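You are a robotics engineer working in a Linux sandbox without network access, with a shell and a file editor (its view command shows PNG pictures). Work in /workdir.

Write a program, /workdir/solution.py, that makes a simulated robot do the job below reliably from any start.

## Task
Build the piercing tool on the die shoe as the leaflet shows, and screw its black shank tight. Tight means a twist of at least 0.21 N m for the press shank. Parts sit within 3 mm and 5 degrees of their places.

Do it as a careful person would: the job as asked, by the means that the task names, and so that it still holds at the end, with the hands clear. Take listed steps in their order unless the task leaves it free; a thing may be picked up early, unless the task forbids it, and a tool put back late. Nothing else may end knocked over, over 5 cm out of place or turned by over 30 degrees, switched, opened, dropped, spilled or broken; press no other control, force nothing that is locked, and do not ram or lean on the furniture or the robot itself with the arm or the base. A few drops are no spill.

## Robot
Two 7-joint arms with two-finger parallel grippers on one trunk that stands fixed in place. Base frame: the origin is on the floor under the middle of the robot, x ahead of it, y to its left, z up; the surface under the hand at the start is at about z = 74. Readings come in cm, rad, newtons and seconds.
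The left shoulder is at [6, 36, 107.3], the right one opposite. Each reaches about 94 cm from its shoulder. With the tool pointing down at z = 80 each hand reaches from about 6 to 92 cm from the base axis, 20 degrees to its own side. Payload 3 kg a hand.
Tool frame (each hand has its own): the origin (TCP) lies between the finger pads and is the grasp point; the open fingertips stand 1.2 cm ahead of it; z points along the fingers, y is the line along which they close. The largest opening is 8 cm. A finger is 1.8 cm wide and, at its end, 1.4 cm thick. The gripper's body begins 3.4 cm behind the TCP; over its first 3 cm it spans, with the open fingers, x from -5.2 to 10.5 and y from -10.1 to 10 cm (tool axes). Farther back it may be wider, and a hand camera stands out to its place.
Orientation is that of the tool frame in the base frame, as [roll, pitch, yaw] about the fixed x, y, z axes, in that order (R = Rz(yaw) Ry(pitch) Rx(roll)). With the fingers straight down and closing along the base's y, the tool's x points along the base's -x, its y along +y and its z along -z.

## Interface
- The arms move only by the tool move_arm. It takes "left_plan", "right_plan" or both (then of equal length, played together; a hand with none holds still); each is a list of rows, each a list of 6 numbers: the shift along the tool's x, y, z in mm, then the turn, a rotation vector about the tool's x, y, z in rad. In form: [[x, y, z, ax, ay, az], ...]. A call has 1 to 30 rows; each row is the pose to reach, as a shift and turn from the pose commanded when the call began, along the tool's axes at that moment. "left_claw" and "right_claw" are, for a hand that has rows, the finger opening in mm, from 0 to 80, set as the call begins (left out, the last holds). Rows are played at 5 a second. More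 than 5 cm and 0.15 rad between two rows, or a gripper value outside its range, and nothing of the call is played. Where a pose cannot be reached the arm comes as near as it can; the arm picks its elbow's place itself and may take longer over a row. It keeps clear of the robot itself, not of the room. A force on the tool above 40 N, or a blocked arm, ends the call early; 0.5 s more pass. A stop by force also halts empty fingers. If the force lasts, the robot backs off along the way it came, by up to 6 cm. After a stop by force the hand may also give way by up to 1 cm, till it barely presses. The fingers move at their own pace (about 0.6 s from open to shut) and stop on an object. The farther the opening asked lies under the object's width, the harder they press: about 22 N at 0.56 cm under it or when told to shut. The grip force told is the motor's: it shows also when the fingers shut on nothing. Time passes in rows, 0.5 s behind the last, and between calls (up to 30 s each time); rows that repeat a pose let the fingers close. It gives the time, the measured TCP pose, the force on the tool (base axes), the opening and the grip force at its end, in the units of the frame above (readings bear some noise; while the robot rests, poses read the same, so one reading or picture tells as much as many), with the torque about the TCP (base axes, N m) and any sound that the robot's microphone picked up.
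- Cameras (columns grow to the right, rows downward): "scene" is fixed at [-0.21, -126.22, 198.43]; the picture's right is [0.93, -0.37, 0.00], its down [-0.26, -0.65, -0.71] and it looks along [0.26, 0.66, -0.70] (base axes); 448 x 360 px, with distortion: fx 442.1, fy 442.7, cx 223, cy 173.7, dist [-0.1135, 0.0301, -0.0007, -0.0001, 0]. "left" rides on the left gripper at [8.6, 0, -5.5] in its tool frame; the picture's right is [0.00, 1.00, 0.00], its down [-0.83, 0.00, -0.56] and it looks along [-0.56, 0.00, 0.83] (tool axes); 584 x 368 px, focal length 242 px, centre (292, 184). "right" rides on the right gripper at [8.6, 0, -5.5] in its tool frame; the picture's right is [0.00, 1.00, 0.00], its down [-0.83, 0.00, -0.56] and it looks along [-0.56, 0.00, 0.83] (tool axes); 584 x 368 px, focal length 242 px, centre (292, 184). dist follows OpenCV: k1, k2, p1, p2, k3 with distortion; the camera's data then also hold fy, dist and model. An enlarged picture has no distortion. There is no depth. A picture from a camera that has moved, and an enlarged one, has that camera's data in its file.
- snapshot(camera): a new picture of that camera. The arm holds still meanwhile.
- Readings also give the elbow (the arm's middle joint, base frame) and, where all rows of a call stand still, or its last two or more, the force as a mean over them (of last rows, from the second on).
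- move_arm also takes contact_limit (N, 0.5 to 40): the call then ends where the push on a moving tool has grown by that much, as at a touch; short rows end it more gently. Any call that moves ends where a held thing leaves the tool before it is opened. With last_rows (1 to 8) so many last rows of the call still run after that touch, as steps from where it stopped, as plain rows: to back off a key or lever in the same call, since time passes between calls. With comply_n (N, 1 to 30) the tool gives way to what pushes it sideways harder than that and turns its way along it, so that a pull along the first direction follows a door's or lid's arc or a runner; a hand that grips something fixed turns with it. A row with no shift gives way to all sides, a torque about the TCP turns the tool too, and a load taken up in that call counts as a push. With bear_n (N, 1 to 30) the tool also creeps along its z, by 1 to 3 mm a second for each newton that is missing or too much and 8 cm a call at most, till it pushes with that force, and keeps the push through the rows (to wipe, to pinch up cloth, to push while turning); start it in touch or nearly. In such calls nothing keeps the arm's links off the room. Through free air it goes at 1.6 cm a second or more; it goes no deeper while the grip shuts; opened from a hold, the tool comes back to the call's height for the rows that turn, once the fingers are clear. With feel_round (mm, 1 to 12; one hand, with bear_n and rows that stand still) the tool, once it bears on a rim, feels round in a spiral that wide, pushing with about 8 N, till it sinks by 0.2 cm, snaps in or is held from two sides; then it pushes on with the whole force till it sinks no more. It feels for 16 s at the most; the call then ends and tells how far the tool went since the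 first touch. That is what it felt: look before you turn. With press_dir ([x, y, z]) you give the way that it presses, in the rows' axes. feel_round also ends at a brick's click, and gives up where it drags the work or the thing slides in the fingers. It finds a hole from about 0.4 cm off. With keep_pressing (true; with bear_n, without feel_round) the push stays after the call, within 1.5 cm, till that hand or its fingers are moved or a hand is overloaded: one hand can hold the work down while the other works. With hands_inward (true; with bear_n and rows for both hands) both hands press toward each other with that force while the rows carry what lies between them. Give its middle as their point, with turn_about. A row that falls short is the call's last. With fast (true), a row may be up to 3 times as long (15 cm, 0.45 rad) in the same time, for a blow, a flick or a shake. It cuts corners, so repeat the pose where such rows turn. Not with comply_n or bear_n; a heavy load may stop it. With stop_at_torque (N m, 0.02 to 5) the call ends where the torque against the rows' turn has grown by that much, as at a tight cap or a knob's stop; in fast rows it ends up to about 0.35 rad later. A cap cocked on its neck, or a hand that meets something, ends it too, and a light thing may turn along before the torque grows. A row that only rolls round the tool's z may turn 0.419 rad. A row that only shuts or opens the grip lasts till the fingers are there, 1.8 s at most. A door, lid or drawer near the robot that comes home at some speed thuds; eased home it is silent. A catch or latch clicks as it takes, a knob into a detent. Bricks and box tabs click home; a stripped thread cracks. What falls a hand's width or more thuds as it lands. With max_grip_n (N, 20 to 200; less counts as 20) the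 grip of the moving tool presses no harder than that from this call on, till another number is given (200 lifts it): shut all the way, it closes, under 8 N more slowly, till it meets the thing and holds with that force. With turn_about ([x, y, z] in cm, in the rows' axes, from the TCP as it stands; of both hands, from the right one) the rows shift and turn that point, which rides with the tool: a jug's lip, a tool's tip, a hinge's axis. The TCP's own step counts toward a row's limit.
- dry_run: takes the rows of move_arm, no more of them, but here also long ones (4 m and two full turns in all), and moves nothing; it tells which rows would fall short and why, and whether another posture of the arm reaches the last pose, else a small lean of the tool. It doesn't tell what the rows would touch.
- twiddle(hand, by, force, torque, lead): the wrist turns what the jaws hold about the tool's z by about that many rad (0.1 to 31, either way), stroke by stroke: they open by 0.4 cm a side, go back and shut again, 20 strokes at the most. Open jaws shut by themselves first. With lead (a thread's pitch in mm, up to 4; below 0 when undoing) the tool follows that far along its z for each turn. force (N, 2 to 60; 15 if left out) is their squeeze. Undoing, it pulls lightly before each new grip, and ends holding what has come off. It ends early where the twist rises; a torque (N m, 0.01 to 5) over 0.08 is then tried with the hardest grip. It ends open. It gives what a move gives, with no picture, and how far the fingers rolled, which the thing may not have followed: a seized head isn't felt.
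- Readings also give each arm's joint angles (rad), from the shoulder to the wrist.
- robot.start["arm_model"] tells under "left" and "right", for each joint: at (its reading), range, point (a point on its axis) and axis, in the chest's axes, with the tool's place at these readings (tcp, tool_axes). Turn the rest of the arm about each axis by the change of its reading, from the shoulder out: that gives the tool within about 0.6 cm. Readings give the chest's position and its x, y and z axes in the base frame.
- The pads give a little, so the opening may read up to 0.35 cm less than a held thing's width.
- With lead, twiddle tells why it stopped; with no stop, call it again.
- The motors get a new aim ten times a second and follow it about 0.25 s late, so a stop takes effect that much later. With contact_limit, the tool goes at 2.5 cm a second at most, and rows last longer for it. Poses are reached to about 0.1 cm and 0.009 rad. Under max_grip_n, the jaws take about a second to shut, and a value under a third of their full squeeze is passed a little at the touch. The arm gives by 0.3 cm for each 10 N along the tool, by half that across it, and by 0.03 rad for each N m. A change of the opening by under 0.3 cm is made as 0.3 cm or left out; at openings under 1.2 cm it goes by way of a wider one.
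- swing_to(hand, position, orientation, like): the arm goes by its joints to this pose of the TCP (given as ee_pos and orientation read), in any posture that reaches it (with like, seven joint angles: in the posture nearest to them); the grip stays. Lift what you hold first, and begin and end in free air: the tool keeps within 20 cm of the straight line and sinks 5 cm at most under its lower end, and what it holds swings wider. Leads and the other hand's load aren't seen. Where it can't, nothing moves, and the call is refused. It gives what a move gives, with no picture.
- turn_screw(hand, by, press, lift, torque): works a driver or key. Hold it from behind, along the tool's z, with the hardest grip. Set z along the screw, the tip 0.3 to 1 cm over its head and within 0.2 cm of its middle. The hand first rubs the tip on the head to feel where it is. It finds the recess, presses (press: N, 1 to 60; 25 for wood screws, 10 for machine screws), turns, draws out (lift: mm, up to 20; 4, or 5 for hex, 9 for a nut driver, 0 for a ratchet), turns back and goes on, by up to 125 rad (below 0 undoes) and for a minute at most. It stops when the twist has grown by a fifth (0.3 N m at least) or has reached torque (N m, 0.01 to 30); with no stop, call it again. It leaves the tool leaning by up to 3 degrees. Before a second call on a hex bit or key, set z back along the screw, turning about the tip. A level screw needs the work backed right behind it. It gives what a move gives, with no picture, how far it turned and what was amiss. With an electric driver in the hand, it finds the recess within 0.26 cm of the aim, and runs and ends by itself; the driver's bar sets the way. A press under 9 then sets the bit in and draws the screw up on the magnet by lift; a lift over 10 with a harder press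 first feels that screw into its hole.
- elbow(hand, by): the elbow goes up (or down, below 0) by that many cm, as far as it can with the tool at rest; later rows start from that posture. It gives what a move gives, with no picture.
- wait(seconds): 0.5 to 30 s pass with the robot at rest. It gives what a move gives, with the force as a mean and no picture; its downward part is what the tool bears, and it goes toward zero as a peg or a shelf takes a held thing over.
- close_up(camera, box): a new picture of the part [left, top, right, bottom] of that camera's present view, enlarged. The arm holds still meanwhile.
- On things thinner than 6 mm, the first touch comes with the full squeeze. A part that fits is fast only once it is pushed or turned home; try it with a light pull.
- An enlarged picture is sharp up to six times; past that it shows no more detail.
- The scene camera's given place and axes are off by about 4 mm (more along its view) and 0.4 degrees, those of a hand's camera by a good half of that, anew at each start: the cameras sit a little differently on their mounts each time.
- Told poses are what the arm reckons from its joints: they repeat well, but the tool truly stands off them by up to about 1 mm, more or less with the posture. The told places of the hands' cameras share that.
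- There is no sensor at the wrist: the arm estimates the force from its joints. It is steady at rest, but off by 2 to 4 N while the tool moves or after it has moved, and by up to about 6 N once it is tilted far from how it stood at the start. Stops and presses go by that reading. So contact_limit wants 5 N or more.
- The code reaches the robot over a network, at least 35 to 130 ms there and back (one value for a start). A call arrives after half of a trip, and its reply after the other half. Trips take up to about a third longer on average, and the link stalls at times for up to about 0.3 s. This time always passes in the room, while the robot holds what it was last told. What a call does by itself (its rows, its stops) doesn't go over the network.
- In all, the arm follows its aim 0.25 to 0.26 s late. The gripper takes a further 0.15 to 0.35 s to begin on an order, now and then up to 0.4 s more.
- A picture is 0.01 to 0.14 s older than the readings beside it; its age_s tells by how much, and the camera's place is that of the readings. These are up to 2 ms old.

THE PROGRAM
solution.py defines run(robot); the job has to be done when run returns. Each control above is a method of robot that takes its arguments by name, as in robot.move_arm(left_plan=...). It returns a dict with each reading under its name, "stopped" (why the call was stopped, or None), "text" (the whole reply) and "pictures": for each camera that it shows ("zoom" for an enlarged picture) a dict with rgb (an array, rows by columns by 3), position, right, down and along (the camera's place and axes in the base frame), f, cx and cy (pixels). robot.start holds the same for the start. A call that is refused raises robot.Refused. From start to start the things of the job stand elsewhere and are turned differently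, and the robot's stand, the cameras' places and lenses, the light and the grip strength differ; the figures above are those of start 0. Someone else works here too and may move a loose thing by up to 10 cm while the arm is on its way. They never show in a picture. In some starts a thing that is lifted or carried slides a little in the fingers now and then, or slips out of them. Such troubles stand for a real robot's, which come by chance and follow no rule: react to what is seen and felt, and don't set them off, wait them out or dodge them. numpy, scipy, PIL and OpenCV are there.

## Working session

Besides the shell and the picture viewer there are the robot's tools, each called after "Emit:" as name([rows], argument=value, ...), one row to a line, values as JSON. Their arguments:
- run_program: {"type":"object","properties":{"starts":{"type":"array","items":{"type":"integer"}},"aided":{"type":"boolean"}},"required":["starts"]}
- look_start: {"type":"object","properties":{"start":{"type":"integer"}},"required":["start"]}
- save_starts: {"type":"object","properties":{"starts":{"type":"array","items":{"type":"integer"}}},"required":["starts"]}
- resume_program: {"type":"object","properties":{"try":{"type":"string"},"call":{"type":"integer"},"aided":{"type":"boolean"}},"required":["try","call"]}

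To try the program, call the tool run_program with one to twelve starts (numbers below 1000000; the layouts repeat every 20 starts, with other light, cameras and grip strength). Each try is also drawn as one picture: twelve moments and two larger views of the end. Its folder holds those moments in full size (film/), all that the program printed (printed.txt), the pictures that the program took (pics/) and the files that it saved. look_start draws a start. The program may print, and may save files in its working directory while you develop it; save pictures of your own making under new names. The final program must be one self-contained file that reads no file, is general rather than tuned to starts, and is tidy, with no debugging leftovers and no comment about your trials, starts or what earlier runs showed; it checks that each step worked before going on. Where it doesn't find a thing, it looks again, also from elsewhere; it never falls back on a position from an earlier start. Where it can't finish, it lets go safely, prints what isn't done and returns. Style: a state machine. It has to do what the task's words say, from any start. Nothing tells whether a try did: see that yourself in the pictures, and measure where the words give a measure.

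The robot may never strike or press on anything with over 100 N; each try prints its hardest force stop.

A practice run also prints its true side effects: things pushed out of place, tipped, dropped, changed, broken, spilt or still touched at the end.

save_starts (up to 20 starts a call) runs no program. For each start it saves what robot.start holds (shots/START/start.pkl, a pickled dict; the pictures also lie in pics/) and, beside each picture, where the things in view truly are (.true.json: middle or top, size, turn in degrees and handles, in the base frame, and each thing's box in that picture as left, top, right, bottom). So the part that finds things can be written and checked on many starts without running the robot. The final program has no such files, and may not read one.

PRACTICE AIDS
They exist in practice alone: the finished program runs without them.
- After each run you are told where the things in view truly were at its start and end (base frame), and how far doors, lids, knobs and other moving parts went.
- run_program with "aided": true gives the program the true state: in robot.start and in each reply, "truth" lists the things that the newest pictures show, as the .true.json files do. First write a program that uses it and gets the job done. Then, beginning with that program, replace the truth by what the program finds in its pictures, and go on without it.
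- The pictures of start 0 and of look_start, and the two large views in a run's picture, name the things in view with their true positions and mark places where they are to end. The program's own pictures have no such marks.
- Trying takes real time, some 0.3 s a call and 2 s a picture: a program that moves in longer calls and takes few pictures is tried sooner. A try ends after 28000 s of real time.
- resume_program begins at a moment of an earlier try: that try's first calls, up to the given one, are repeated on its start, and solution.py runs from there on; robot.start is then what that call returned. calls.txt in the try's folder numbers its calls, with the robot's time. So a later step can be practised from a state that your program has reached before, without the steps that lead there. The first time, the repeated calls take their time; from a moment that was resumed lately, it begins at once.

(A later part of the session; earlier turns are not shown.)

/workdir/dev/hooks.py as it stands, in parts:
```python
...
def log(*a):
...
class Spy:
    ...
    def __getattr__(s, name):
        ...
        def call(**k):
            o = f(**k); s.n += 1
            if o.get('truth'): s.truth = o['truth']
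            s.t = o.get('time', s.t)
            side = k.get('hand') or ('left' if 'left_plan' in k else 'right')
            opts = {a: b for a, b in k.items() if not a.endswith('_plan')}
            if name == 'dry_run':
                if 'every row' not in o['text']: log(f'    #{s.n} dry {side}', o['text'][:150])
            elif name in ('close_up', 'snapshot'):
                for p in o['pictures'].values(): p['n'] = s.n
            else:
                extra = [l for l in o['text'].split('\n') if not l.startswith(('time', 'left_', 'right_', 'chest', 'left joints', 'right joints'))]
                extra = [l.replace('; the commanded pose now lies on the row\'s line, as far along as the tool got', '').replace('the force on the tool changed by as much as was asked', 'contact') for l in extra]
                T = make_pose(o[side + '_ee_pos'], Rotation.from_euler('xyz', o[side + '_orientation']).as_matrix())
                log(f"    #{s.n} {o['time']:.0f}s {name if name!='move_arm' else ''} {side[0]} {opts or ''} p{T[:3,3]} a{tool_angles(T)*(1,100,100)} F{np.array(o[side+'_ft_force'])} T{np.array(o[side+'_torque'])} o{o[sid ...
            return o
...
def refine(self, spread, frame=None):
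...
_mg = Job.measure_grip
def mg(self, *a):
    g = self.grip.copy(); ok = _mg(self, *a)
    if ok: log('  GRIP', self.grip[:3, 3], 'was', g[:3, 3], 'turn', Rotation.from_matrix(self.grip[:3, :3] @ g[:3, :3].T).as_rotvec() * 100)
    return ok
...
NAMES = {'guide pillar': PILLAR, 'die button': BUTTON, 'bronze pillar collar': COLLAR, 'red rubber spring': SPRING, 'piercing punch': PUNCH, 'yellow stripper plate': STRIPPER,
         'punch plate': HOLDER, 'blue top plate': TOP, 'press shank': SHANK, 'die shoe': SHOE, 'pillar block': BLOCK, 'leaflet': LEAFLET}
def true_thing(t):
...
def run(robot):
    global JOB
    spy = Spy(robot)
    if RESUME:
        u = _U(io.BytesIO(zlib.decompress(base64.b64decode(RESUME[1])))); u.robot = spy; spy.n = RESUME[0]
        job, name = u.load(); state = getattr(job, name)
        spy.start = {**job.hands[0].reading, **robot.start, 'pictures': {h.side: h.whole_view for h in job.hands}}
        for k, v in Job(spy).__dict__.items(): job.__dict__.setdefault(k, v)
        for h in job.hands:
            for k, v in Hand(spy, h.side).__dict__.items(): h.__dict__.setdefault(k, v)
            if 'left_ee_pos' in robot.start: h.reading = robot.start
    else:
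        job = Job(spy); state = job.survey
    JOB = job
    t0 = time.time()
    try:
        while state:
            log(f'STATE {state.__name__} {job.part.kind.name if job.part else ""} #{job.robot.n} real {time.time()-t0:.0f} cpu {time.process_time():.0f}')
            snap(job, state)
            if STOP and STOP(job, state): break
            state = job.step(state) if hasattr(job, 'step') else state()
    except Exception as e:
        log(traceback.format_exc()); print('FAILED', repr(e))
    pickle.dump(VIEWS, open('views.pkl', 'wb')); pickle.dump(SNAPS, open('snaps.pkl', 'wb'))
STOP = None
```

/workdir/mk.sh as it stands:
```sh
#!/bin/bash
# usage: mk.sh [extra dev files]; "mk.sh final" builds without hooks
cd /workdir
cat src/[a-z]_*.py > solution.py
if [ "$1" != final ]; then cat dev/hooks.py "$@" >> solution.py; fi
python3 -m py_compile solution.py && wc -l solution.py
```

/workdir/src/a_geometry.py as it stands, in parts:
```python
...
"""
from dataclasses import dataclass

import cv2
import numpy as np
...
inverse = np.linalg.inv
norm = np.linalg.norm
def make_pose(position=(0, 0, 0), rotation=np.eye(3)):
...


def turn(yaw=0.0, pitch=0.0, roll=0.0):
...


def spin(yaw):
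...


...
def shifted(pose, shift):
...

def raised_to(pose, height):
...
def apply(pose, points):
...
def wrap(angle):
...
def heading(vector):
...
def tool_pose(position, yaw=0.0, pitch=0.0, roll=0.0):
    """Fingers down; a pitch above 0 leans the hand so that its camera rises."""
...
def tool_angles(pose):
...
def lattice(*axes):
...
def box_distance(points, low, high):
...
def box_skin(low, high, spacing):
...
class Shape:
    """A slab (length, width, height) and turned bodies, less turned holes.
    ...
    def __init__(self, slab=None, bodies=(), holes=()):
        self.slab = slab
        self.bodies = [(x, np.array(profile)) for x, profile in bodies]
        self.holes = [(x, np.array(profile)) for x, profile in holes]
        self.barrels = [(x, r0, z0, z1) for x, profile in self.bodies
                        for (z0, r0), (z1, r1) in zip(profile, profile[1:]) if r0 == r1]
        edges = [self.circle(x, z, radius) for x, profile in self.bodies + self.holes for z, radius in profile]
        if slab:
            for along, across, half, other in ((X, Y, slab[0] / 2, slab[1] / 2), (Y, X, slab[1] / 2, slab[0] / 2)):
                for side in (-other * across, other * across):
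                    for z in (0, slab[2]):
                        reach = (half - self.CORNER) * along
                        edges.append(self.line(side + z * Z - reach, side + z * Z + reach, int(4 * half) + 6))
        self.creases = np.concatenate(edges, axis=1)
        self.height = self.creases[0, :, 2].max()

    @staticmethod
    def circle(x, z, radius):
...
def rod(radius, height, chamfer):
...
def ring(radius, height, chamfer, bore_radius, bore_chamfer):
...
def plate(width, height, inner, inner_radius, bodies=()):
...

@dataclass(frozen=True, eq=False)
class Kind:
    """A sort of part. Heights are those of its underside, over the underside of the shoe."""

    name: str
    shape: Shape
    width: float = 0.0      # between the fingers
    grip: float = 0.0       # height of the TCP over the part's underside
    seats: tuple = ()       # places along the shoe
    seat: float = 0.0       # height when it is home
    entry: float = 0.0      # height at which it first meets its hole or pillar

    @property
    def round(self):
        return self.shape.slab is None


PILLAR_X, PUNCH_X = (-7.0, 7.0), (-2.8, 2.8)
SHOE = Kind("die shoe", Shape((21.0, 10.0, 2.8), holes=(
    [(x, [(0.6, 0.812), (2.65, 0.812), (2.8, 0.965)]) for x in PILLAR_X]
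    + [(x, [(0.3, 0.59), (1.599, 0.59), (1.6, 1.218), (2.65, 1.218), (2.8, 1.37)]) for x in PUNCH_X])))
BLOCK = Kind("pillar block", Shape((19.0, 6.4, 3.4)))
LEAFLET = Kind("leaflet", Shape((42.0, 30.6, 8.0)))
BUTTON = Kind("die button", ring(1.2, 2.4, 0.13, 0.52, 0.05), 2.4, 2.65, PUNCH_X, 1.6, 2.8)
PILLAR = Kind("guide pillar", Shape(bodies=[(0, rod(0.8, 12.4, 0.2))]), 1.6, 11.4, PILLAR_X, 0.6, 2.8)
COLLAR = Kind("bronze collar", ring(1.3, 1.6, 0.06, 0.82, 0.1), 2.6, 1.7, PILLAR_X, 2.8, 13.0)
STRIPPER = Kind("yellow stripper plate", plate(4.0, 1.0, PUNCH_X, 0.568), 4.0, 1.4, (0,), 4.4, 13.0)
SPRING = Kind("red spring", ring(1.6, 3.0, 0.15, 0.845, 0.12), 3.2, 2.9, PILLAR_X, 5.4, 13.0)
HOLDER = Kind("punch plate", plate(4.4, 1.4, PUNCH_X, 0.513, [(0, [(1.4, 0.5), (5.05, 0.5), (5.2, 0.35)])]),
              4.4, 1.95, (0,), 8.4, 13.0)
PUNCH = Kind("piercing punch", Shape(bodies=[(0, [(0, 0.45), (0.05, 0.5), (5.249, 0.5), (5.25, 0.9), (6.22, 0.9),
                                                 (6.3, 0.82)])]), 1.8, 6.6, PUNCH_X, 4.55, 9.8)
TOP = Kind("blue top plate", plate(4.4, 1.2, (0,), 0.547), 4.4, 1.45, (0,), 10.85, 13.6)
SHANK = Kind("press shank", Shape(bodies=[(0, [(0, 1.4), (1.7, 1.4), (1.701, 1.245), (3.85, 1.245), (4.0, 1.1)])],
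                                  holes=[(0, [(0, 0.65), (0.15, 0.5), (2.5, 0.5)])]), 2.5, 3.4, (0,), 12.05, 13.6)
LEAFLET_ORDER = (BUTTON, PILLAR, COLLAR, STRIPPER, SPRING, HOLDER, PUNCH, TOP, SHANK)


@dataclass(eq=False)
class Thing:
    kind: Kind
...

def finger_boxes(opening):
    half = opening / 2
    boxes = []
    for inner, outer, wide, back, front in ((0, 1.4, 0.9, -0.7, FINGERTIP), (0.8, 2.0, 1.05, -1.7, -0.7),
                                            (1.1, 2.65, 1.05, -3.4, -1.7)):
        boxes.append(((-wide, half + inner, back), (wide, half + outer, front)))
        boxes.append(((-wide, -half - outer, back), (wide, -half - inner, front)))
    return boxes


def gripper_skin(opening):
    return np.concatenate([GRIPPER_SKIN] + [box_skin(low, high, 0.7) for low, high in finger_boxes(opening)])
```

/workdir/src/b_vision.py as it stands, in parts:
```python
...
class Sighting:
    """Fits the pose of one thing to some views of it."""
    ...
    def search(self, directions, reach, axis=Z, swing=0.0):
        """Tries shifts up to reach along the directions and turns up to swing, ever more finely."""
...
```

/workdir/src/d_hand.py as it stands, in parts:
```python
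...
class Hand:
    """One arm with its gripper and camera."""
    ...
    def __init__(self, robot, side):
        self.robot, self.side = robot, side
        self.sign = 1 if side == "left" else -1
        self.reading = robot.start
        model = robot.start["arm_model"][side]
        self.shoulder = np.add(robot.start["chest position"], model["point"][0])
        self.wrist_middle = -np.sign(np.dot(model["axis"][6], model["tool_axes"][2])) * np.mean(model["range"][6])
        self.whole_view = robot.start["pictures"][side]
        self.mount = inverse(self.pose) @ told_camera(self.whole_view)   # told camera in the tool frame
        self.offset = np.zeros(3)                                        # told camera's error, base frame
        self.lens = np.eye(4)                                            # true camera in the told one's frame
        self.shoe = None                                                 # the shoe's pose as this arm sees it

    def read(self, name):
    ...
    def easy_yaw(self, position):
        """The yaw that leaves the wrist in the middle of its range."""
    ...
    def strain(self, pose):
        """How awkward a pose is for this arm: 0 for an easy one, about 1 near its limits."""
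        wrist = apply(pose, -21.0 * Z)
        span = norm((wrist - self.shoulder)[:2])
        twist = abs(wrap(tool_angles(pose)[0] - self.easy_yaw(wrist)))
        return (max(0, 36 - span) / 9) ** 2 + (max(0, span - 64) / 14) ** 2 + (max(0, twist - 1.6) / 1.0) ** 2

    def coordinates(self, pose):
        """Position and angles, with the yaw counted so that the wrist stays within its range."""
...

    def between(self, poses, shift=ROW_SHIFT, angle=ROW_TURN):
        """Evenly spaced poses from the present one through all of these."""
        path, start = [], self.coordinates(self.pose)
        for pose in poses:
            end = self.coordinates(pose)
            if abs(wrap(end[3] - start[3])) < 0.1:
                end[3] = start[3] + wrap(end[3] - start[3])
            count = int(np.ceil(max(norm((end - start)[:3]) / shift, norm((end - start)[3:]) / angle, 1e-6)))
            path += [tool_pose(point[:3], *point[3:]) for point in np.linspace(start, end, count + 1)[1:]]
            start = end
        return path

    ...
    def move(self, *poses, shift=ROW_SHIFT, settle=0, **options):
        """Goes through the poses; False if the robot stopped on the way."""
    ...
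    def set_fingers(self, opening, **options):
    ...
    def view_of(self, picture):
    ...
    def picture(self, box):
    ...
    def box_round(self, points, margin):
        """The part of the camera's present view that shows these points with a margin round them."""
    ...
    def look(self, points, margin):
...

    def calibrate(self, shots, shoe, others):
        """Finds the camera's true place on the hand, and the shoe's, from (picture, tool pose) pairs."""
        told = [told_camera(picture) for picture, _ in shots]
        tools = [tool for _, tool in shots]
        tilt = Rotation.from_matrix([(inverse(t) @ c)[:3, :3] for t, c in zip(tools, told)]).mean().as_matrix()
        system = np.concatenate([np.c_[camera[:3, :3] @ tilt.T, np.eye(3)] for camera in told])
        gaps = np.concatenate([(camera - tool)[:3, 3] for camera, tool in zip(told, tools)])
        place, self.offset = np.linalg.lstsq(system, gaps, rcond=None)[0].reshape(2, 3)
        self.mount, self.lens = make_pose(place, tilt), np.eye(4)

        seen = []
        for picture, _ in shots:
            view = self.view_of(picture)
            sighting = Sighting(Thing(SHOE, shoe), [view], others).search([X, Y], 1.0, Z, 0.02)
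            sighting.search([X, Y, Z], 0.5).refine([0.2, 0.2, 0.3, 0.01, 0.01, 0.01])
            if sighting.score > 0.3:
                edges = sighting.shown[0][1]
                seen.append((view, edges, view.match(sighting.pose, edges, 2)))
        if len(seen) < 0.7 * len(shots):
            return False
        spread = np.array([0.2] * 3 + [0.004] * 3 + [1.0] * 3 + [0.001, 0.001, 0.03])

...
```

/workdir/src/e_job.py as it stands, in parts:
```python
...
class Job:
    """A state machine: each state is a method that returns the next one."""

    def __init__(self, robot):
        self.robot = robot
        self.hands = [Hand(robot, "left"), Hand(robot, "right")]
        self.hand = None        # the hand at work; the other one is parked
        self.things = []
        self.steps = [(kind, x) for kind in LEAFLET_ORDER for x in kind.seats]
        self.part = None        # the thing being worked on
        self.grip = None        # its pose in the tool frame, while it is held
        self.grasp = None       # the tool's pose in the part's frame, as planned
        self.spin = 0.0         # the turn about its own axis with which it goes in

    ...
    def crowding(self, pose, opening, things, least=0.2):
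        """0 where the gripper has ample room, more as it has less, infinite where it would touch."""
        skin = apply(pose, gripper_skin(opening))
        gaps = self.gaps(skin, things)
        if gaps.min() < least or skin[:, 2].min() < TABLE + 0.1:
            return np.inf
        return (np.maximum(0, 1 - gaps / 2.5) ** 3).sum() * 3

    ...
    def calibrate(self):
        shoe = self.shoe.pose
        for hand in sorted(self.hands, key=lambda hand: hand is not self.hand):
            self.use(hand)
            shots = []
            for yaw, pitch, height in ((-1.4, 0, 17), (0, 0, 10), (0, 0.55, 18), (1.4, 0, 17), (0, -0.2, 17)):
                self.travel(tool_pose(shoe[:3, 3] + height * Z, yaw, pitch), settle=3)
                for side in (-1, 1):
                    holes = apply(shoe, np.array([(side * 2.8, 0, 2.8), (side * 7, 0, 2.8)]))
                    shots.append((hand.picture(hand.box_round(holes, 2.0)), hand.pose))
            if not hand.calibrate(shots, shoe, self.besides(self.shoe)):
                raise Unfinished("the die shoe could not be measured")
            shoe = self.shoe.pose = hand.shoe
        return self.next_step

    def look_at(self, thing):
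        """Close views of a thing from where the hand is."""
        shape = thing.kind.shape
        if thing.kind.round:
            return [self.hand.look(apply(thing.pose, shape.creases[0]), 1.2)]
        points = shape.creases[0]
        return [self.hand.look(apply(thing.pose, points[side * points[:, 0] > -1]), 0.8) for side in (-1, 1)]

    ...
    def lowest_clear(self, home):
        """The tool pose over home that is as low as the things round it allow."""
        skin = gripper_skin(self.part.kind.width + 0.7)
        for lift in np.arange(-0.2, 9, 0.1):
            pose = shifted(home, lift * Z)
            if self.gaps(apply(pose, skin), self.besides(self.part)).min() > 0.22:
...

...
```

View /workdir/pics/m.png

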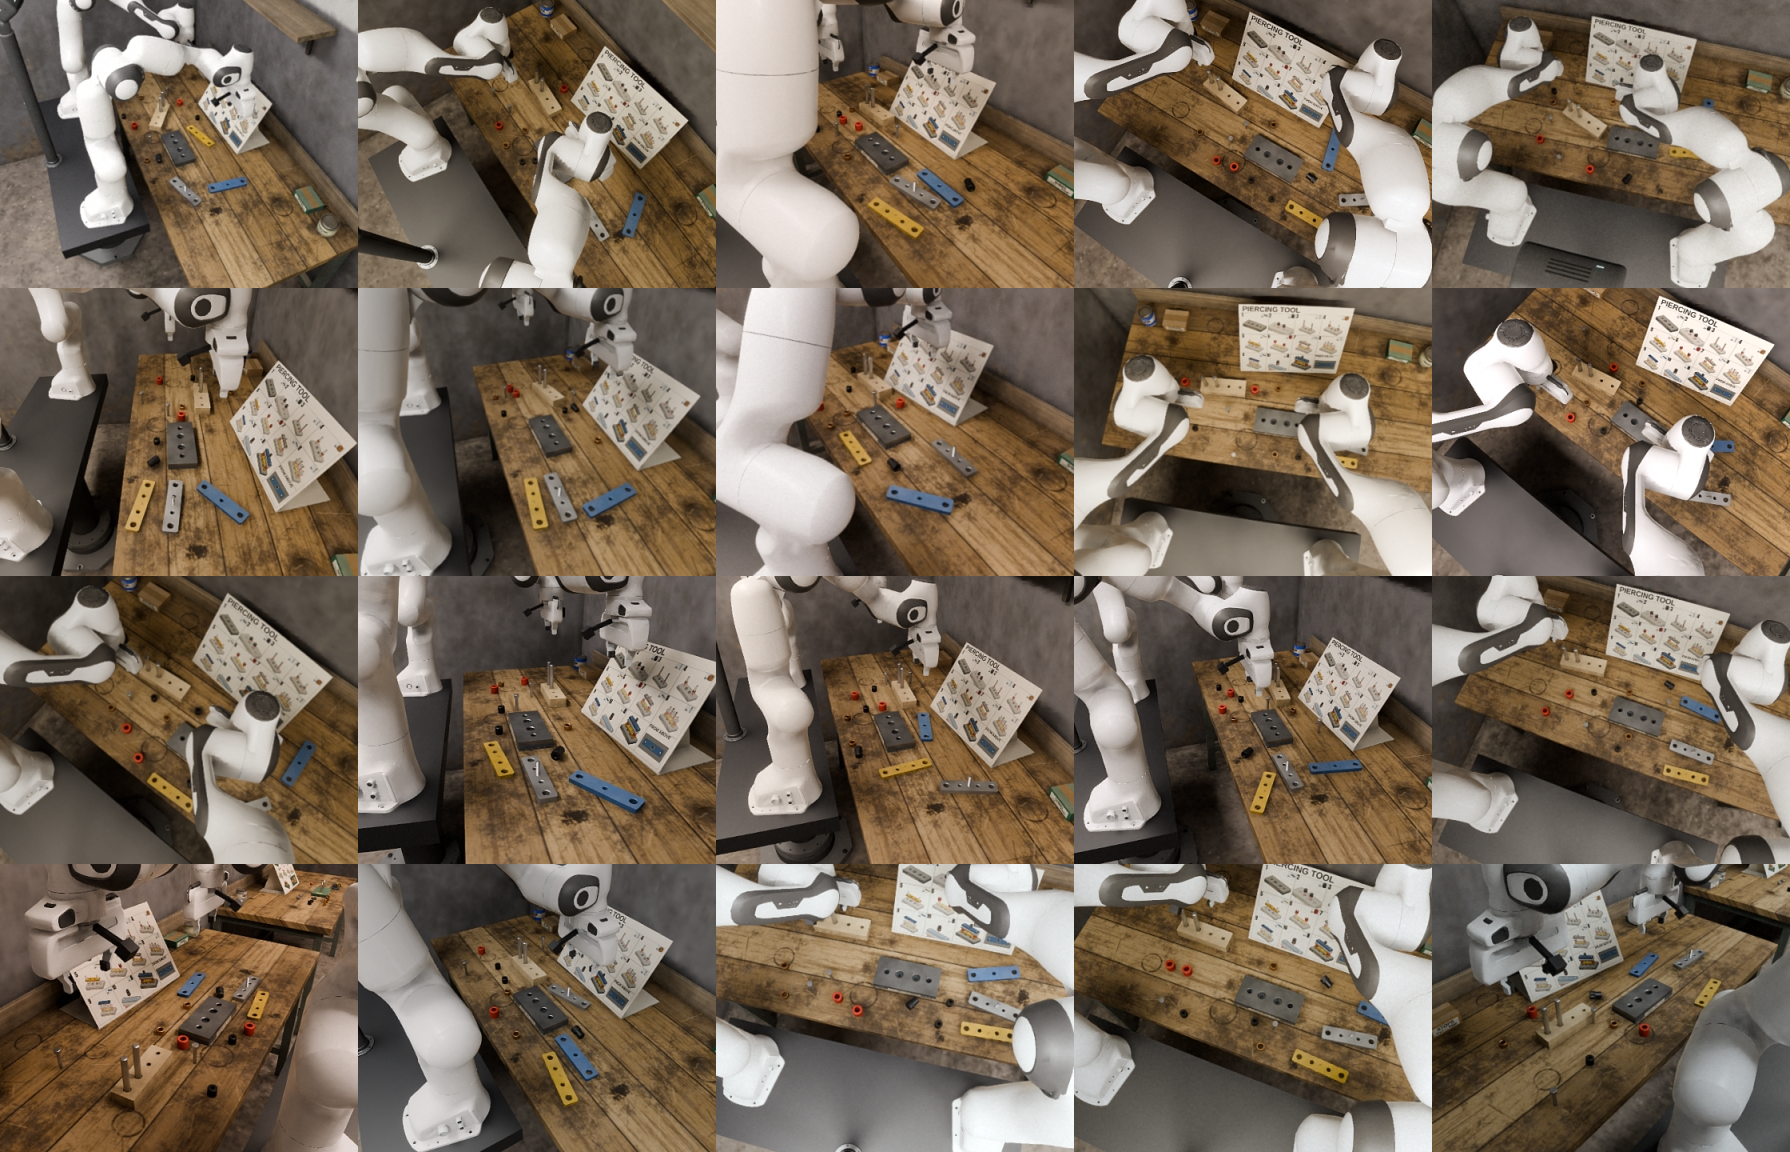

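```bash
cd /workdir && python3 - <<'EOF'
s=open('src/a_geometry.py').read()
i=s.index('@dataclass(frozen=True, eq=False)'); j=s.index('def finger_boxes')
s=s[:i]+'''@dataclass(frozen=True, eq=False)
class Kind:
    """A sort of thing. Heights are those of its underside, over the underside of the shoe."""

    name: str
    shape: Shape
    width: float = 0.0          # between the fingers
    grip: float = 0.0           # height of the TCP over the part's underside
    seats: tuple = ()           # places along the shoe
    seat: float = 0.0           # height when it is home
    entry: float = 0.0          # height at which it first meets its hole or pillar
    slant: float = 0.0          # how far its top end dips when it lies on its side
    reversible: bool = True     # either end may be the top

    @property
    def round(self):
        return self.shape.slab is None

    def resting(self, place, yaw=0.0, lying=False):
        """Its pose when it rests, with its middle over this point of a surface."""
        rotation = turn(yaw, lying * (np.pi / 2 + self.slant))
        middle = rotation[:, 2] * self.shape.height / 2
        lowest = (self.shape.creases[0] @ rotation[2]).min()
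        return make_pose(np.subtract(place, (middle[0], middle[1], lowest)), rotation)


PILLAR_X, PUNCH_X = (-7.0, 7.0), (-2.8, 2.8)
SHOE = Kind("die shoe", Shape((21.0, 10.0, 2.8), holes=(
    [(x, [(0.6, 0.812), (2.65, 0.812), (2.8, 0.965)]) for x in PILLAR_X]
    + [(x, [(0.3, 0.59), (1.599, 0.59), (1.6, 1.218), (2.65, 1.218), (2.8, 1.37)]) for x in PUNCH_X])))
BLOCK = Kind("pillar block", Shape((19.0, 6.4, 3.4)))
LEAFLET = Kind("leaflet", Shape((42.0, 30.6, 8.0)))
BUTTON = Kind("die button", ring(1.2, 2.4, 0.13, 0.52, 0.05), 2.4, 2.65, PUNCH_X, 1.6, 2.8)
PILLAR = Kind("guide pillar", Shape(bodies=[(0, rod(0.8, 12.4, 0.2))]), 1.6, 11.2, PILLAR_X, 0.6, 2.8)
COLLAR = Kind("bronze collar", ring(1.3, 1.6, 0.06, 0.82, 0.1), 2.6, 1.45, PILLAR_X, 2.8, 13.0)
STRIPPER = Kind("yellow stripper plate", plate(4.0, 1.0, PUNCH_X, 0.568), 4.0, 1.35, (0,), 4.4, 13.0)
SPRING = Kind("red spring", ring(1.6, 3.0, 0.15, 0.845, 0.12), 3.2, 2.4, PILLAR_X, 5.4, 13.0)
HOLDER = Kind("punch plate", plate(4.4, 1.4, PUNCH_X, 0.513, [(0, [(1.4, 0.5), (5.05, 0.5), (5.2, 0.35)])]),
              4.4, 1.95, (0,), 8.4, 13.0, reversible=False)
PUNCH = Kind("piercing punch",
             Shape(bodies=[(0, [(0, 0.45), (0.05, 0.5), (5.249, 0.5), (5.25, 0.9), (6.22, 0.9), (6.3, 0.82)])]),
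             1.8, 6.3, PUNCH_X, 4.55, 9.8, slant=-0.077, reversible=False)
TOP = Kind("blue top plate", plate(4.4, 1.2, (0,), 0.547), 4.4, 1.4, (0,), 10.85, 13.6)
SHANK = Kind("press shank", Shape(bodies=[(0, [(0, 1.4), (1.7, 1.4), (1.701, 1.245), (3.85, 1.245), (4.0, 1.1)])],
                                  holes=[(0, [(0, 0.65), (0.15, 0.5), (2.5, 0.5)])]),
             2.5, 3.3, (0,), 12.05, 13.6, slant=0.072, reversible=False)
LEAFLET_ORDER = (BUTTON, PILLAR, COLLAR, STRIPPER, SPRING, HOLDER, PUNCH, TOP, SHANK)
STEPS = [(kind, x) for kind in LEAFLET_ORDER for x in kind.seats]


@dataclass(eq=False)
class Thing:
    kind: Kind
    pose: np.ndarray
    built_in: bool = False

    @property
    def middle(self):
        return apply(self.pose, self.kind.shape.height / 2 * Z)

    @property
    def outline(self):
        return apply(self.pose, self.kind.shape.creases[0])

    @property
    def lying(self):
        return self.pose[2, 2] < 0.7

    @property
    def loose(self):
        return bool(self.kind.seats) and not self.built_in

    def contains(self, points):
        return self.kind.shape.contains(apply(inverse(self.pose), points))

    def distance(self, points):
        return self.kind.shape.distance(apply(inverse(self.pose), points))


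# The gripper as boxes in the tool frame: body, side block, camera, its bracket; then the wrist.
GRIPPER_BOXES = (((-2.1, -10.1, -11.0), (2.1, 10.1, -3.4)), ((-5.2, -1.7, -8.3), (-2.1, 1.7, -4.5)),
                 ((8.6, -1.3, -8.4), (9.8, 1.3, -5.0)), ((7.4, -1.3, -8.0), (11.0, 1.3, -6.3)),
                 ((2.1, -0.6, -9.7), (7.4, 0.6, -7.4)))
WRIST_BOXES = (((-5.0, -5.0, -27.0), (5.0, 5.0, -11.3)), ((5.0, -7.0, -27.0), (15.0, 7.0, -14.5)))
GRIPPER_SKIN = np.concatenate([box_skin(*box, 0.9) for box in GRIPPER_BOXES]
                              + [box_skin(*box, 2.5) for box in WRIST_BOXES])
FINGERTIP = 1.2


'''+s[j:]
s=s.replace("def gripper_skin(opening):","@lru_cache\ndef gripper_skin(opening):").replace("from dataclasses import dataclass\n","from dataclasses import dataclass\nfrom functools import lru_cache\n")
open('src/a_geometry.py','w').write(s)
s=open('src/d_hand.py').read()
s=s.replace('''        twist = abs(wrap(tool_angles(pose)[0] - self.easy_yaw(wrist)))
        return (max(0, 36 - span) / 9) ** 2 + (max(0, span - 64) / 14) ** 2 + (max(0, twist - 1.6) / 1.0) ** 2
''','''        yaw, pitch, _ = tool_angles(pose)
        twist = abs(wrap(yaw - self.easy_yaw(wrist)))
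        askew = abs(wrap(yaw - heading(wrist - self.shoulder))) * (abs(pitch) > 0.3)
        return ((max(0, 38 - span) / 10) ** 2 + (max(0, span - 64) / 14) ** 2 + max(0, twist - 1.6) ** 2
                + 0.1 * twist + askew ** 2)
''')
open('src/d_hand.py','w').write(s)
EOF
git init -q . 2>/dev/null; mv src/e_job.py dev/old_job.py
cat > src/e_bench.py <<'EOF'
# ------------------------------------------------------------------------------ room and grasps

SPARE = 1.2                 # how much wider than a part the fingers open to take it
SLACK = 0.7                 # and to let it go
SCOOP = -0.56               # the pitch at which a lying part is taken, to be stood up
SEAT, STAND, MOVE = "seat", "stand", "move"     # what a part is picked up for


@dataclass(eq=False)
class Grasp:
    part: Thing
    aim: str
    tool: np.ndarray        # the tool's pose in the part's frame
    cost: float = 0.0
    skew: float = 0.0       # the fingers come down turned by this much, and turn the part as they shut

    @property
    def pose(self):
        return self.part.pose @ self.tool @ spin(self.skew)

    @property
    def opening(self):
        return round((self.part.kind.width + SPARE) / np.cos(self.skew) + 1.8 * abs(np.tan(self.skew)), 1)


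def grasps(part):
    """The ways to take a part as it rests now."""
    kind, height = part.kind, part.kind.shape.height
    if not kind.round:
        return [Grasp(part, SEAT if abs(offset) < 3.5 else MOVE, tool_pose((offset, 0, kind.grip), yaw),
                      0.15 * offset ** 2) for yaw in (0, np.pi) for offset in np.arange(-6, 7) * 0.65]
    if not part.lying:
        return [Grasp(part, SEAT, tool_pose(kind.grip * Z, yaw)) for yaw in np.arange(24) * np.pi / 12]
    ways = []
    along = max(height - 1.15, 0.7 * height)
    for up in (1, -1) if kind.reversible else (1,):
        point = apply(part.pose, (along if up > 0 else height - along) * Z)
        point[2] = part.outline[:, 2].min() + 1.7
        yaw = heading(-up * part.pose[:3, 2])
        ways.append(Grasp(part, STAND, inverse(part.pose) @ tool_pose(point, yaw, SCOOP)))
        for side in (0, np.pi):
            tool = inverse(part.pose) @ tool_pose(point - 0.25 * Z, yaw + side)
            ways += [Grasp(part, MOVE, tool, 0.8 + 3 * abs(skew), skew) for skew in (0, -0.3, 0.3, -0.6, 0.6)]
    return ways


class Bench:
    """What stands where, and how much room that leaves."""

    def __init__(self):
        self.things = []
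        self.top = 74.0     # height of the table
        self.area = None    # corners of the part of the table over which the parts were laid out

    def all_of(self, kind):
        return [thing for thing in self.things if thing.kind is kind]

    def besides(self, *things):
        return [thing for thing in self.things if thing not in things]

    def lacking(self):
        """The kinds of which fewer are known than there must be."""
        return [kind for kind in (SHOE, LEAFLET, BLOCK, *LEAFLET_ORDER)
                if len(self.all_of(kind)) < max(1, len(kind.seats))]

    @property
    def shoe(self):
        return self.all_of(SHOE)[0]

    def seat(self, kind, x):
        return self.shoe.pose @ make_pose((x, 0, kind.seat))

    def finished_tool(self, before=None):
        """The parts in their seats: all, or those that go in before this kind."""
        count = STEPS.index((before, before.seats[0])) if before else len(STEPS)
        return [Thing(kind, self.seat(kind, x), True) for kind, x in STEPS[:count]]

    @staticmethod
    def gaps(points, things, most=3.0):
        low, high = points.min(0), points.max(0)
        gaps = [most]
        for thing in things:
            if box_distance(thing.middle, low, high) < thing.kind.shape.extent + most:
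                gaps.append(min(most, thing.distance(points).min()))
        return np.array(gaps)

    def crowding(self, pose, opening, things, least=0.25):
        """0 where the gripper has ample room, more as it has less, infinite where it would touch."""
        skin = apply(pose, gripper_skin(opening))
        gaps = self.gaps(skin, things, 2.5)
        if gaps.min() < least or skin[:, 2].min() < self.top + 0.05:
            return np.inf
        return 3 * ((1 - gaps / 2.5) ** 3).sum()

    def lowest_clear(self, home, kind, things):
        """The tool pose over home that is as low as the things round it allow."""
        skin = gripper_skin(kind.width + SLACK)
        lift = -0.15
        while lift < 12:
            gap = self.gaps(apply(shifted(home, lift * Z), skin), things, 1.0).min()
            if gap > 0.24:
                break
            lift += max(0.1, 0.24 - gap)
        return shifted(home, lift * Z)

    def free_grasps(self, part, things):
        """The grasps for which there is room, each with its cost."""
        free = []
        for grasp in grasps(part):
            grasp.cost += self.crowding(grasp.pose, grasp.opening, things)
            if grasp.aim == SEAT and not part.kind.round:
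                home = self.seat(part.kind, 0) @ grasp.tool
                if self.lowest_clear(home, part.kind, self.finished_tool(part.kind))[2, 3] > home[2, 3] + 0.1:
                    grasp.aim = MOVE
            grasp.cost += 3 * (grasp.aim == MOVE and not part.lying)
            if grasp.cost < np.inf:
                free.append(grasp)
        return free

    def will_be_hemmed_in(self, part):
        """Whether the growing tool would leave no room to take this part when its turn comes."""
        things = [thing for thing in self.things if not thing.kind.seats] + self.finished_tool(part.kind)
        return not any(grasp.cost < 2.5 and not grasp.skew for grasp in self.free_grasps(part, things))

    def spots(self, part, lying):
        """Poses in which the part could rest on a clear piece of the table, each with a cost."""
        others = self.besides(part) + self.finished_tool()
        low, high = self.area
        places = lattice(np.arange(low[0], high[0], 3.0), np.arange(low[1], high[1], 3.0), [self.top])
        for yaw in np.arange(16) * np.pi / 8:
            pose = part.kind.resting((0, 0, 0), yaw, lying)
            points = places[:, None] + Thing(part.kind, pose).outline[::5]
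            room = np.min([thing.distance(points).min(1) for thing in others], axis=0)
            on_table = box_distance(points[..., :2], low - 1.5, high + 1.5).max(1) < 0
            for place, gap in zip(places[on_table & (room > 2)], room[on_table & (room > 2)]):
                yield 0.15 * max(0, 13 - gap) + 0.01 * norm(place - part.middle), shifted(pose, place)


EOF
cat > src/f_job.py <<'EOF'
# ------------------------------------------------------------------------------------- the job


class Setback(Exception):
    """A step did not work out; the job goes on after a fresh look."""


class Job:
    """A state machine: each state is a method that returns the next one."""

    MOST_SETBACKS = 8       # in one step of the leaflet

    def __init__(self, robot):
        self.robot = robot
        self.hands = [Hand(robot, "left"), Hand(robot, "right")]
        self.hand = None        # the hand at work; the other one is parked
        self.bench = Bench()
        self.steps = list(STEPS)
        self.grasp = None       # how the part being worked on is taken
        self.grip = None        # its pose in the tool frame, while it is held
        self.spin = 0.0         # the turn about its own axis with which it goes in
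        self.setbacks = []

    def run(self):
        state = self.survey
        while state:
            state = self.step(state)

    def step(self, state):
        try:
            return state()
        except (Setback, self.robot.Refused) as setback:
            self.setbacks.append(str(setback))
            if state == self.give_up:
                return None
            return self.recover if len(self.setbacks) <= self.MOST_SETBACKS else self.give_up

    @property
    def part(self):
        return self.grasp and self.grasp.part

    @property
    def others(self):
        return self.bench.besides(self.part)

    # ---- getting about

    def route(self, goal):
        """Up, across as low as the things on the way allow, and down to the goal."""
        hand = self.hand
        skin, things = gripper_skin(round(hand.opening))[::2], self.bench.things
        if self.grip is not None:
            skin, things = np.r_[skin, apply(self.grip, self.part.kind.shape.creases[0])], self.others
        for height in self.bench.top + np.arange(9, 42, 1.5):
            ends = [raised_to(pose, max(height, pose[2, 3])) for pose in (hand.pose, goal)]
            swept = [apply(pose, skin) for pose in hand.between(ends[1:], 2.5, 0.2, ends[0])]
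            if all(points[:, 2].min() > self.bench.top + 8 and self.bench.gaps(points, things).min() > 1.8
                   for points in swept):
                break
        return [*ends, goal]

    def go(self, *poses, **options):
        if not self.hand.move(*poses, **options):
            raise Setback("the arm was stopped on its way")
        if norm(self.hand.pose[:3, 3] - poses[-1][:3, 3]) > 0.8:
            raise Setback("the arm fell short")
        if self.grip is not None and not self.holding():
            raise Setback(f"the {self.part.kind.name} slipped out")

    def travel(self, goal):
        self.go(*self.route(goal), settle=1)

    def reaches(self, goal):
        return self.hand.reaches(self.route(goal))

    def park(self, hand):
        hand.move(raised_to(hand.pose, max(hand.pose[2, 3], self.bench.top + 30)), hand.rest)

    def use(self, hand):
        if self.hand not in (None, hand):
            self.park(self.hand)
        self.hand = hand
        if hand.shoe is not None:
            correction = hand.shoe @ inverse(self.bench.shoe.pose)
            for thing in self.bench.things:
                thing.pose = correction @ thing.pose
            self.bench.top = hand.shoe[2, 3]

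    # ---- looking

    def shoot_from(self, x, y, pitch, height=40):
        """A picture of the table from a camera at that place, the fingers cut off."""
        hand = self.hand
        leaning = tool_pose((0, 0, 0), 0, pitch)
        hand.move(shifted(leaning, (x, y, self.bench.top + height) - apply(leaning, hand.mount[:3, 3])), settle=2)
        return hand, hand.picture((110, 20, 474, 250))

    def sweep(self):
        """Pictures of the whole table."""
        shots = []
        stations = [(36, 0.42), (52, 0.42), (53, 0.08)]
        for hand in sorted(self.hands, key=lambda hand: hand is not self.hand):
            self.use(hand)
            hand.move(raised_to(hand.pose, max(hand.pose[2, 3], self.bench.top + 30)))
            shots += [self.shoot_from(x, hand.sign * 36, pitch) for x, pitch in stations]
            shots += [self.shoot_from(x, hand.sign * 12, pitch) for x, pitch in stations[::-1]]
        return shots

    def survey(self):
        for hand in self.hands:
            self.park(hand)
        self.shots = self.sweep()
        self.take_stock(self.shots, (SHOE, LEAFLET))
        if not self.bench.all_of(SHOE):
            raise Setback("the die shoe was not found")
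        return self.calibrate

    def calibrate(self):
        """Each hand looks at the shoe's holes from several sides, to learn where its camera truly sits."""
        for hand in sorted(self.hands, key=lambda hand: hand is not self.hand):
            self.use(hand)
            shoe, shots = self.bench.shoe.pose, []
            for yaw, pitch, height in ((-1.4, 0, 17), (0, 0, 12), (0, 0.55, 18), (1.4, 0, 17), (0, -0.2, 17)):
                pose = tool_pose(shoe[:3, 3] + height * Z, yaw, pitch)
                hand.move(raised_to(hand.pose, max(hand.pose[2, 3], shoe[2, 3] + 17)),
                          raised_to(pose, max(pose[2, 3], shoe[2, 3] + 17)), pose, settle=3)
                for side in (-1, 1):
                    holes = apply(shoe, np.array([(side * x, 0, 2.8) for x in (PUNCH_X[1], PILLAR_X[1])]))
                    shots.append((hand.picture(hand.box_round(holes, 2.0)), hand.pose))
            if not hand.calibrate(shots, shoe):
                raise Setback("the die shoe could not be measured")
            self.bench.shoe.pose, self.bench.top = hand.shoe, hand.shoe[2, 3]
        self.take_stock(self.shots, self.bench.lacking())
        places = np.array([thing.middle[:2] for thing in self.bench.things if thing.kind is not LEAFLET])
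        self.bench.area = places.min(0), places.max(0)
        return self.next_step

    def look_at(self, thing):
        """Close views of a thing from where the hand is."""
        if thing.kind.round:
            return [self.hand.look(thing.outline, 1.2)]
        along = thing.kind.shape.creases[0, :, 0]
        return [self.hand.look(thing.outline[side * along > -1], 0.8) for side in (-1, 1)]

    def measure(self, thing, reach):
        """Looks closely at a loose thing and updates its pose."""
        sighting = Sighting(thing, self.look_at(thing), self.bench.besides(thing))
        turns = thing.lying or not thing.kind.round
        sighting.search([X, Y], reach, Z, turns * reach / thing.kind.shape.extent)
        lean = 0.02 if thing.kind is PILLAR else 0.002
        sighting.refine([0.3, 0.3, 0.03, lean, lean, 0.05 * turns])
        if sighting.score < 0.35:
            raise Setback(f"the {thing.kind.name} is not where it was")
        thing.pose = sighting.pose

    def holding(self):
        return self.grip is not None and -0.8 < self.hand.opening - self.part.kind.width < 0.5

    def measure_grip(self):
        """Looks at how the part sits between the fingers."""
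        kind = self.part.kind
        view = self.hand.look(Thing(kind, self.hand.pose @ self.grip).outline, 1.0)
        squash = np.diag([1, min(1, (self.hand.opening + 0.1) / kind.width) if kind is SPRING else 1, 1, 1])
        across, closing, along = view.tool[:3, :3].T
        sighting = Sighting(Thing(kind, view.tool @ squash @ self.grip), [view])
        sighting.search([across, along], 0.8, closing, 0.1)
        sighting.refine([0.2, 0.03, 0.2, 0.005, 0.05, 0.005], view.tool)
        if sighting.score < 0.35:
            raise Setback(f"the {kind.name} is not seen in the fingers")
        self.grip = inverse(view.tool @ squash) @ sighting.pose

    # ---- picking

    def next_step(self):
        if not self.steps:
            return self.finish
        kind = self.steps[0][0]
        if self.steps[0] == (PILLAR, PILLAR_X[0]):
            for part in self.bench.things:
                if part.loose and part.kind is not PILLAR and self.bench.will_be_hemmed_in(part):
                    if self.choose([part], MOVE):
                        return self.approach
        parts = [part for part in self.bench.all_of(kind) if part.loose]
        if not parts:
            raise Setback(f"no {kind.name} was found")
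        if self.choose(parts) or self.choose(self.in_the_way(parts[0]), MOVE):
            return self.approach
        raise Setback(f"there is no way to take the {kind.name}")

    def in_the_way(self, part):
        """The loose things without which there would be room to take this part."""
        return [thing for thing in self.bench.besides(part) if thing.loose and thing.distance(part.middle) < 14
                and self.bench.free_grasps(part, self.bench.besides(part, thing))]

    def choose(self, parts, aim=None):
        """Settles on a hand and a grasp for one of these parts; False if there is none."""
        options = []
        for part in parts:
            for grasp in self.bench.free_grasps(part, self.bench.besides(part)):
                if aim and grasp.aim == SEAT:
                    grasp.aim = aim
                for hand in self.hands:
                    cost = grasp.cost + hand.strain(grasp.pose) + 0.25 * (hand is not self.hand)
                    if grasp.aim == SEAT:
                        cost += hand.strain(tool_pose(self.bench.seat(*self.steps[0])[:3, 3]))
                    options.append((cost, hand, grasp))
        for _, hand, grasp in sorted(options, key=lambda option: option[0])[:30]:
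            self.use(hand)
            if self.reaches(grasp.pose):
                self.grasp = grasp
                return True
        return False

    def approach(self):
        pose = self.grasp.pose
        self.hand.set_fingers(self.grasp.opening)
        self.travel(tool_pose(np.r_[pose[:2, 3], max(self.bench.top + 15, pose[2, 3] + 7)], tool_angles(pose)[0]))
        self.measure(self.part, 1.0)
        return self.take

    def take(self):
        hand, part = self.hand, self.part
        self.go(shifted(self.grasp.pose, 4.5 * Z), settle=1)
        self.measure(part, 0.5)
        pose = self.grasp.pose
        pose = tool_pose(pose[:3, 3], *tool_angles(pose)[:2] * (1, part.lying))
        self.go(shifted(pose, 3 * Z))
        self.go(pose, shift=0.5, contact_limit=12)
        hand.set_fingers(0, max_grip_n=20 if part.kind is SPRING else 200)
        self.grip = inverse(hand.pose @ spin(-self.grasp.skew)) @ part.pose
        self.grip[1, 3] -= apply(self.grip, self.grasp.tool[2, 3] * Z)[1]
        self.go(shifted(hand.pose, 3.5 * Z), shift=0.8)
        return self.carry if self.grasp.aim == SEAT else self.put_down

    # ---- putting

    def let_go(self):
        hand = self.hand
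        hand.set_fingers(self.part.kind.width + SLACK)
        self.grip = None
        back = hand.pose @ make_pose(-2 * Z)
        self.go(back, raised_to(back, max(self.bench.top + 17.5, back[2, 3] + 4)), shift=2.5, settle=1)

    def put_down(self):
        """Sets the part down where it can be taken well: upright if it was scooped up, else as it was."""
        hand, part, bench = self.hand, self.part, self.bench
        self.measure_grip()
        lying = part.lying and self.grasp.aim != STAND
        if self.grasp.aim == STAND and self.grip[0, 2] < 0:
            self.grip = self.grip @ make_pose(part.kind.shape.height * Z, turn(0, np.pi))
        if part.kind.round:
            self.grip = self.grip @ spin(heading(self.grip[2, :3]) if lying else 0)
        options = []
        for cost, pose in bench.spots(part, lying):
            cost += hand.strain(pose @ inverse(self.grip))
            if lying:
                cost += hand.strain(tool_pose(pose[:3, 3], heading(-pose[:3, 2]), SCOOP))
            options.append((cost, pose))
        rated = []
        for cost, pose in sorted(options, key=lambda option: option[0])[:400]:
            tool = self.setting_down(pose)
            cost += bench.crowding(tool, part.kind.width + SLACK, self.others, 0.8)
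            if cost < np.inf:
                later = bench.free_grasps(Thing(part.kind, pose), self.others + bench.finished_tool(part.kind))
                rated.append((cost + min([grasp.cost for grasp in later if grasp.aim != MOVE] + [9]), tool, pose))
            if len(rated) == 25:
                break
        for _, tool, pose in sorted(rated, key=lambda option: option[0]):
            if self.reaches(tool):
                self.travel(shifted(tool, 1.2 * Z))
                hand.move(shifted(tool, -0.1 * Z), shift=0.25, contact_limit=8)
                part.pose = pose
                self.let_go()
                return self.next_step
        raise Setback(f"there is no room to put the {part.kind.name} down")

    def setting_down(self, pose):
        """The tool pose that sets the held part down there; a short part is left to settle by itself."""
        tool = pose @ inverse(self.grip)
        if apply(tool, gripper_skin(4.0))[:, 2].min() < self.bench.top + 0.3 and tool_angles(tool)[1] > 0.9:
            tool = tool_pose(tool[:3, 3], tool_angles(tool)[0], 0.87)
        return shifted(tool, max(0, self.bench.top + 0.15 - apply(tool, gripper_skin(4.0))[:, 2].min()) * Z)

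    def home(self):
        """The tool pose in which the held part sits in its seat."""
        kind, x = self.steps[0]
        seat = self.bench.seat(kind, x)
        if kind in (PUNCH, SHANK):
            holder = self.bench.all_of(HOLDER)[0]
            seat[:2, 3] += (holder.pose - self.bench.shoe.pose)[:2, 3]
        return seat @ spin(self.spin) @ inverse(self.grip)

    def carry(self):
        hand, kind, bench = self.hand, self.part.kind, self.bench
        options = []
        for self.spin in np.arange(24) * np.pi / 12 if kind.round else (0, np.pi):
            pose = bench.lowest_clear(self.home(), kind, self.others)
            cost = bench.crowding(pose, kind.width + SLACK, self.others, 0.2) + hand.strain(pose) + pose[2, 3]
            options.append((cost + 0.3 * abs(tool_angles(pose)[0]), self.spin, pose))
        for _, self.spin, pose in sorted(options, key=lambda option: option[0])[:6]:
            if self.reaches(pose):
                self.travel(shifted(self.home(), (kind.entry - kind.seat + 2.0) * Z))
                return self.screw if kind is SHANK else self.insert
        return self.put_down

    def line_up(self):
        """Brings the part just over its hole or pillar; returns the tool pose in which they meet."""
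        kind = self.part.kind
        self.measure_grip()
        entry = shifted(self.home(), (kind.entry - kind.seat) * Z)
        self.go(shifted(entry, 1.1 * Z))
        self.go(shifted(entry, 0.4 * Z))
        return entry

    def insert(self):
        hand, part = self.hand, self.part
        for _ in range(3):
            entry = self.line_up()
            end = self.bench.lowest_clear(self.home(), part.kind, self.others)
            hand.move(end, shift=0.35, contact_limit=12)
            if part.kind is BUTTON and hand.pose[2, 3] < entry[2, 3] - 0.4:
                hand.move(shifted(end, -0.9 * Z), shift=0.2, contact_limit=24)
            if hand.pose[2, 3] < end[2, 3] + 0.4:
                self.let_go()
                part.pose = self.bench.seat(*self.steps[0])
                return self.check
            self.go(shifted(entry, 1.8 * Z), shift=0.8, settle=1)
        raise Setback(f"the {part.kind.name} does not go in")

    def check(self):
        part = self.part
        sighting = Sighting(part, self.look_at(part), self.others).search([Z], 2.0)
        sighting.refine([0.05, 0.05, 0.2, 0.01, 0.01, 0.005 * (not part.kind.round)])
        if sighting.score < 0.35:
            raise Setback(f"the {part.kind.name} is not in its place")
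        above = sighting.pose[2, 3] - part.pose[2, 3]
        part.pose = sighting.pose
        if above > 0.25:
            raise Setback(f"the {part.kind.name} is not home")
        part.built_in = True
        self.steps.pop(0)
        self.setbacks = []
        return self.next_step

    def screw(self):
        hand = self.hand
        entry = self.line_up()
        hand.move(shifted(entry, -0.6 * Z), shift=0.15, contact_limit=7)
        for _ in range(5):
            hand.reading = self.robot.twiddle(hand=hand.side, by=31, force=22, torque=0.3, lead=1.5)
        self.let_go()
        self.part.pose = self.bench.seat(*self.steps[0])
        return self.check

    # ---- when something goes wrong

    def recover(self):
        """Gets the hand clear and takes a fresh look."""
        hand = self.hand
        if any(hand.shoe is None for hand in self.hands):
            return self.survey
        if self.holding():
            hand.move(raised_to(hand.pose, max(hand.pose[2, 3], self.bench.top + 17)), shift=1.0)
            return self.put_down
        place = hand.pose[:3, 3]
        self.grip = None
        hand.set_fingers(max(hand.opening, self.grasp.opening if self.grasp else 0))
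        hand.move(raised_to(hand.pose, max(place[2], self.bench.top + 30)))
        x = min(place[0] - 6, self.bench.shoe.pose[0, 3] + 8)
        self.take_stock([self.shoot_from(max(x, 30), place[1] + dy, 0.35) for dy in (-9, 9)])
        if self.bench.lacking():
            self.take_stock(self.sweep())
        return self.next_step

    def give_up(self):
        print("Not done:", ", ".join(kind.name for kind, _ in self.steps), "-", self.setbacks[-1])

    def finish(self):
        self.park(self.hand)


def run(robot):
    Job(robot).run()
EOF
python3 - <<'EOF'
import re
s=open('/workdir/src/d_hand.py').read()
s=s.replace('''    def between(self, poses, shift=ROW_SHIFT, angle=ROW_TURN):
        """Evenly spaced poses from the present one through all of these."""
        path, start = [], self.coordinates(self.pose)''','''    def between(self, poses, shift=ROW_SHIFT, angle=ROW_TURN, start=None):
        """Evenly spaced poses from the start, or the present pose, through all of these."""
        path, start = [], self.coordinates(self.pose if start is None else start)''')
s=s.replace("def calibrate(self, shots, shoe, others):","def calibrate(self, shots, shoe):").replace("[view], others).search([X, Y], 1.0","[view]).search([X, Y], 1.0")
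s=s.replace("        self.whole_view =","        self.rest = tool_pose(self.shoulder + (32, self.sign * 26, 2))\n        self.whole_view =")
open('/workdir/src/d_hand.py','w').write(s)
s=open('/workdir/src/a_geometry.py').read()
s=s.replace("        self.height = self.creases[0, :, 2].max()\n","        self.height = self.creases[0, :, 2].max()\n        self.extent = norm(self.creases[0] - self.height / 2 * Z, axis=1).max() + 0.5\n")
open('/workdir/src/a_geometry.py','w').write(s)
s=open('/workdir/dev/hooks.py').read()
s=s.replace("ok = _mg(self, *a)\n    if ok: log(","ok = _mg(self, *a)\n    log(")
s=s.replace("STOP = None\n","STOP = None\n_Sinit = Setback.__init__\ndef _si(self, *a): _Sinit(self, *a); log('SETBACK', *a); print('setback', JOB.robot.n, *a)\nSetback.__init__ = _si\n")
s=s.replace("{job.part.kind.name if job.part else \"\"}","{job.part.kind.name + \" \" + job.grasp.aim if job.part else \"\"}")
s=s.replace("            o = f(**k); s.n += 1\n","            try: o = f(**k)\n            except s.Refused as e: log('REFUSED', name, e); print('refused', e); s.n += 1; raise\n            s.n += 1\n")
s=s.replace("for p in o['pictures'].values(): p['n'] = s.n","for p in o['pictures'].values(): p['n'] = s.n; p['truth'] = o.get('truth')")
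open('/workdir/dev/hooks.py','w').write(s)
open('/workdir/dev/aid.py','w').write('''def take_stock(self, shots, kinds=None):
    seen = {}
    for hand, pic in shots:
        hand.view_of(pic)
        for t in pic['truth'] or []:
            if t['name'] in NAMES: seen[t['name'], round(t['centre'][0]), round(t['centre'][1])] = t
    if not self.bench.things or kinds: pickle.dump([(h.side, p['n'], p['truth']) for h, p in shots], open('survey.pkl', 'wb'))
    else:
        for t in self.robot.snapshot(camera='scene')['truth']:
            if t['name'] in NAMES: seen[t['name'], round(t['centre'][0]), round(t['centre'][1])] = t
    for t in seen.values():
        new = true_thing(t)
        if kinds and new.kind not in kinds: continue
        old = self.bench.all_of(new.kind)
        if any(norm(o.middle - new.middle) < 0.6 and (o.built_in or o.lying == new.lying) for o in old): continue
        if new.kind.round and abs(t['tilt'] - 90) > 30: new.pose = new.kind.resting(np.r_[new.middle[:2], new.outline[:, 2].min()])
        if not new.kind.round and t['tilt'] > 170: new.pose = new.kind.resting(np.r_[new.middle[:2], new.outline[:, 2].min()], np.radians(t['yaw']))
        if len(old) < max(1, len(new.kind.seats)): self.bench.things.append(new); continue
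        gone = [o for o in old if o.loose and not any(norm(true_thing(u).middle - o.middle) < 0.6 for u in seen.values() if u is not t)]
        if gone:
            o = self.part if self.part in gone else min(gone, key=lambda o: norm(o.middle - new.middle)); o.pose = new.pose
            log('REFOUND', t); print('refound', t['name'], t['centre'], t['tilt'])
Job.take_stock = take_stock
''')
EOF
./mk.sh dev/aid.py
```

```text
1261 solution.py
```

```bash
cd /workdir && python3 - <<'EOF'
s=open('src/f_job.py').read()
s=s.replace("""        if part.kind.round:
            self.grip = self.grip @ spin(heading(self.grip[2, :3]) if lying else 0)
""","")
open('src/f_job.py','w').write(s)
EOF
./mk.sh dev/aid.py
```

```text
1259 solution.py
```

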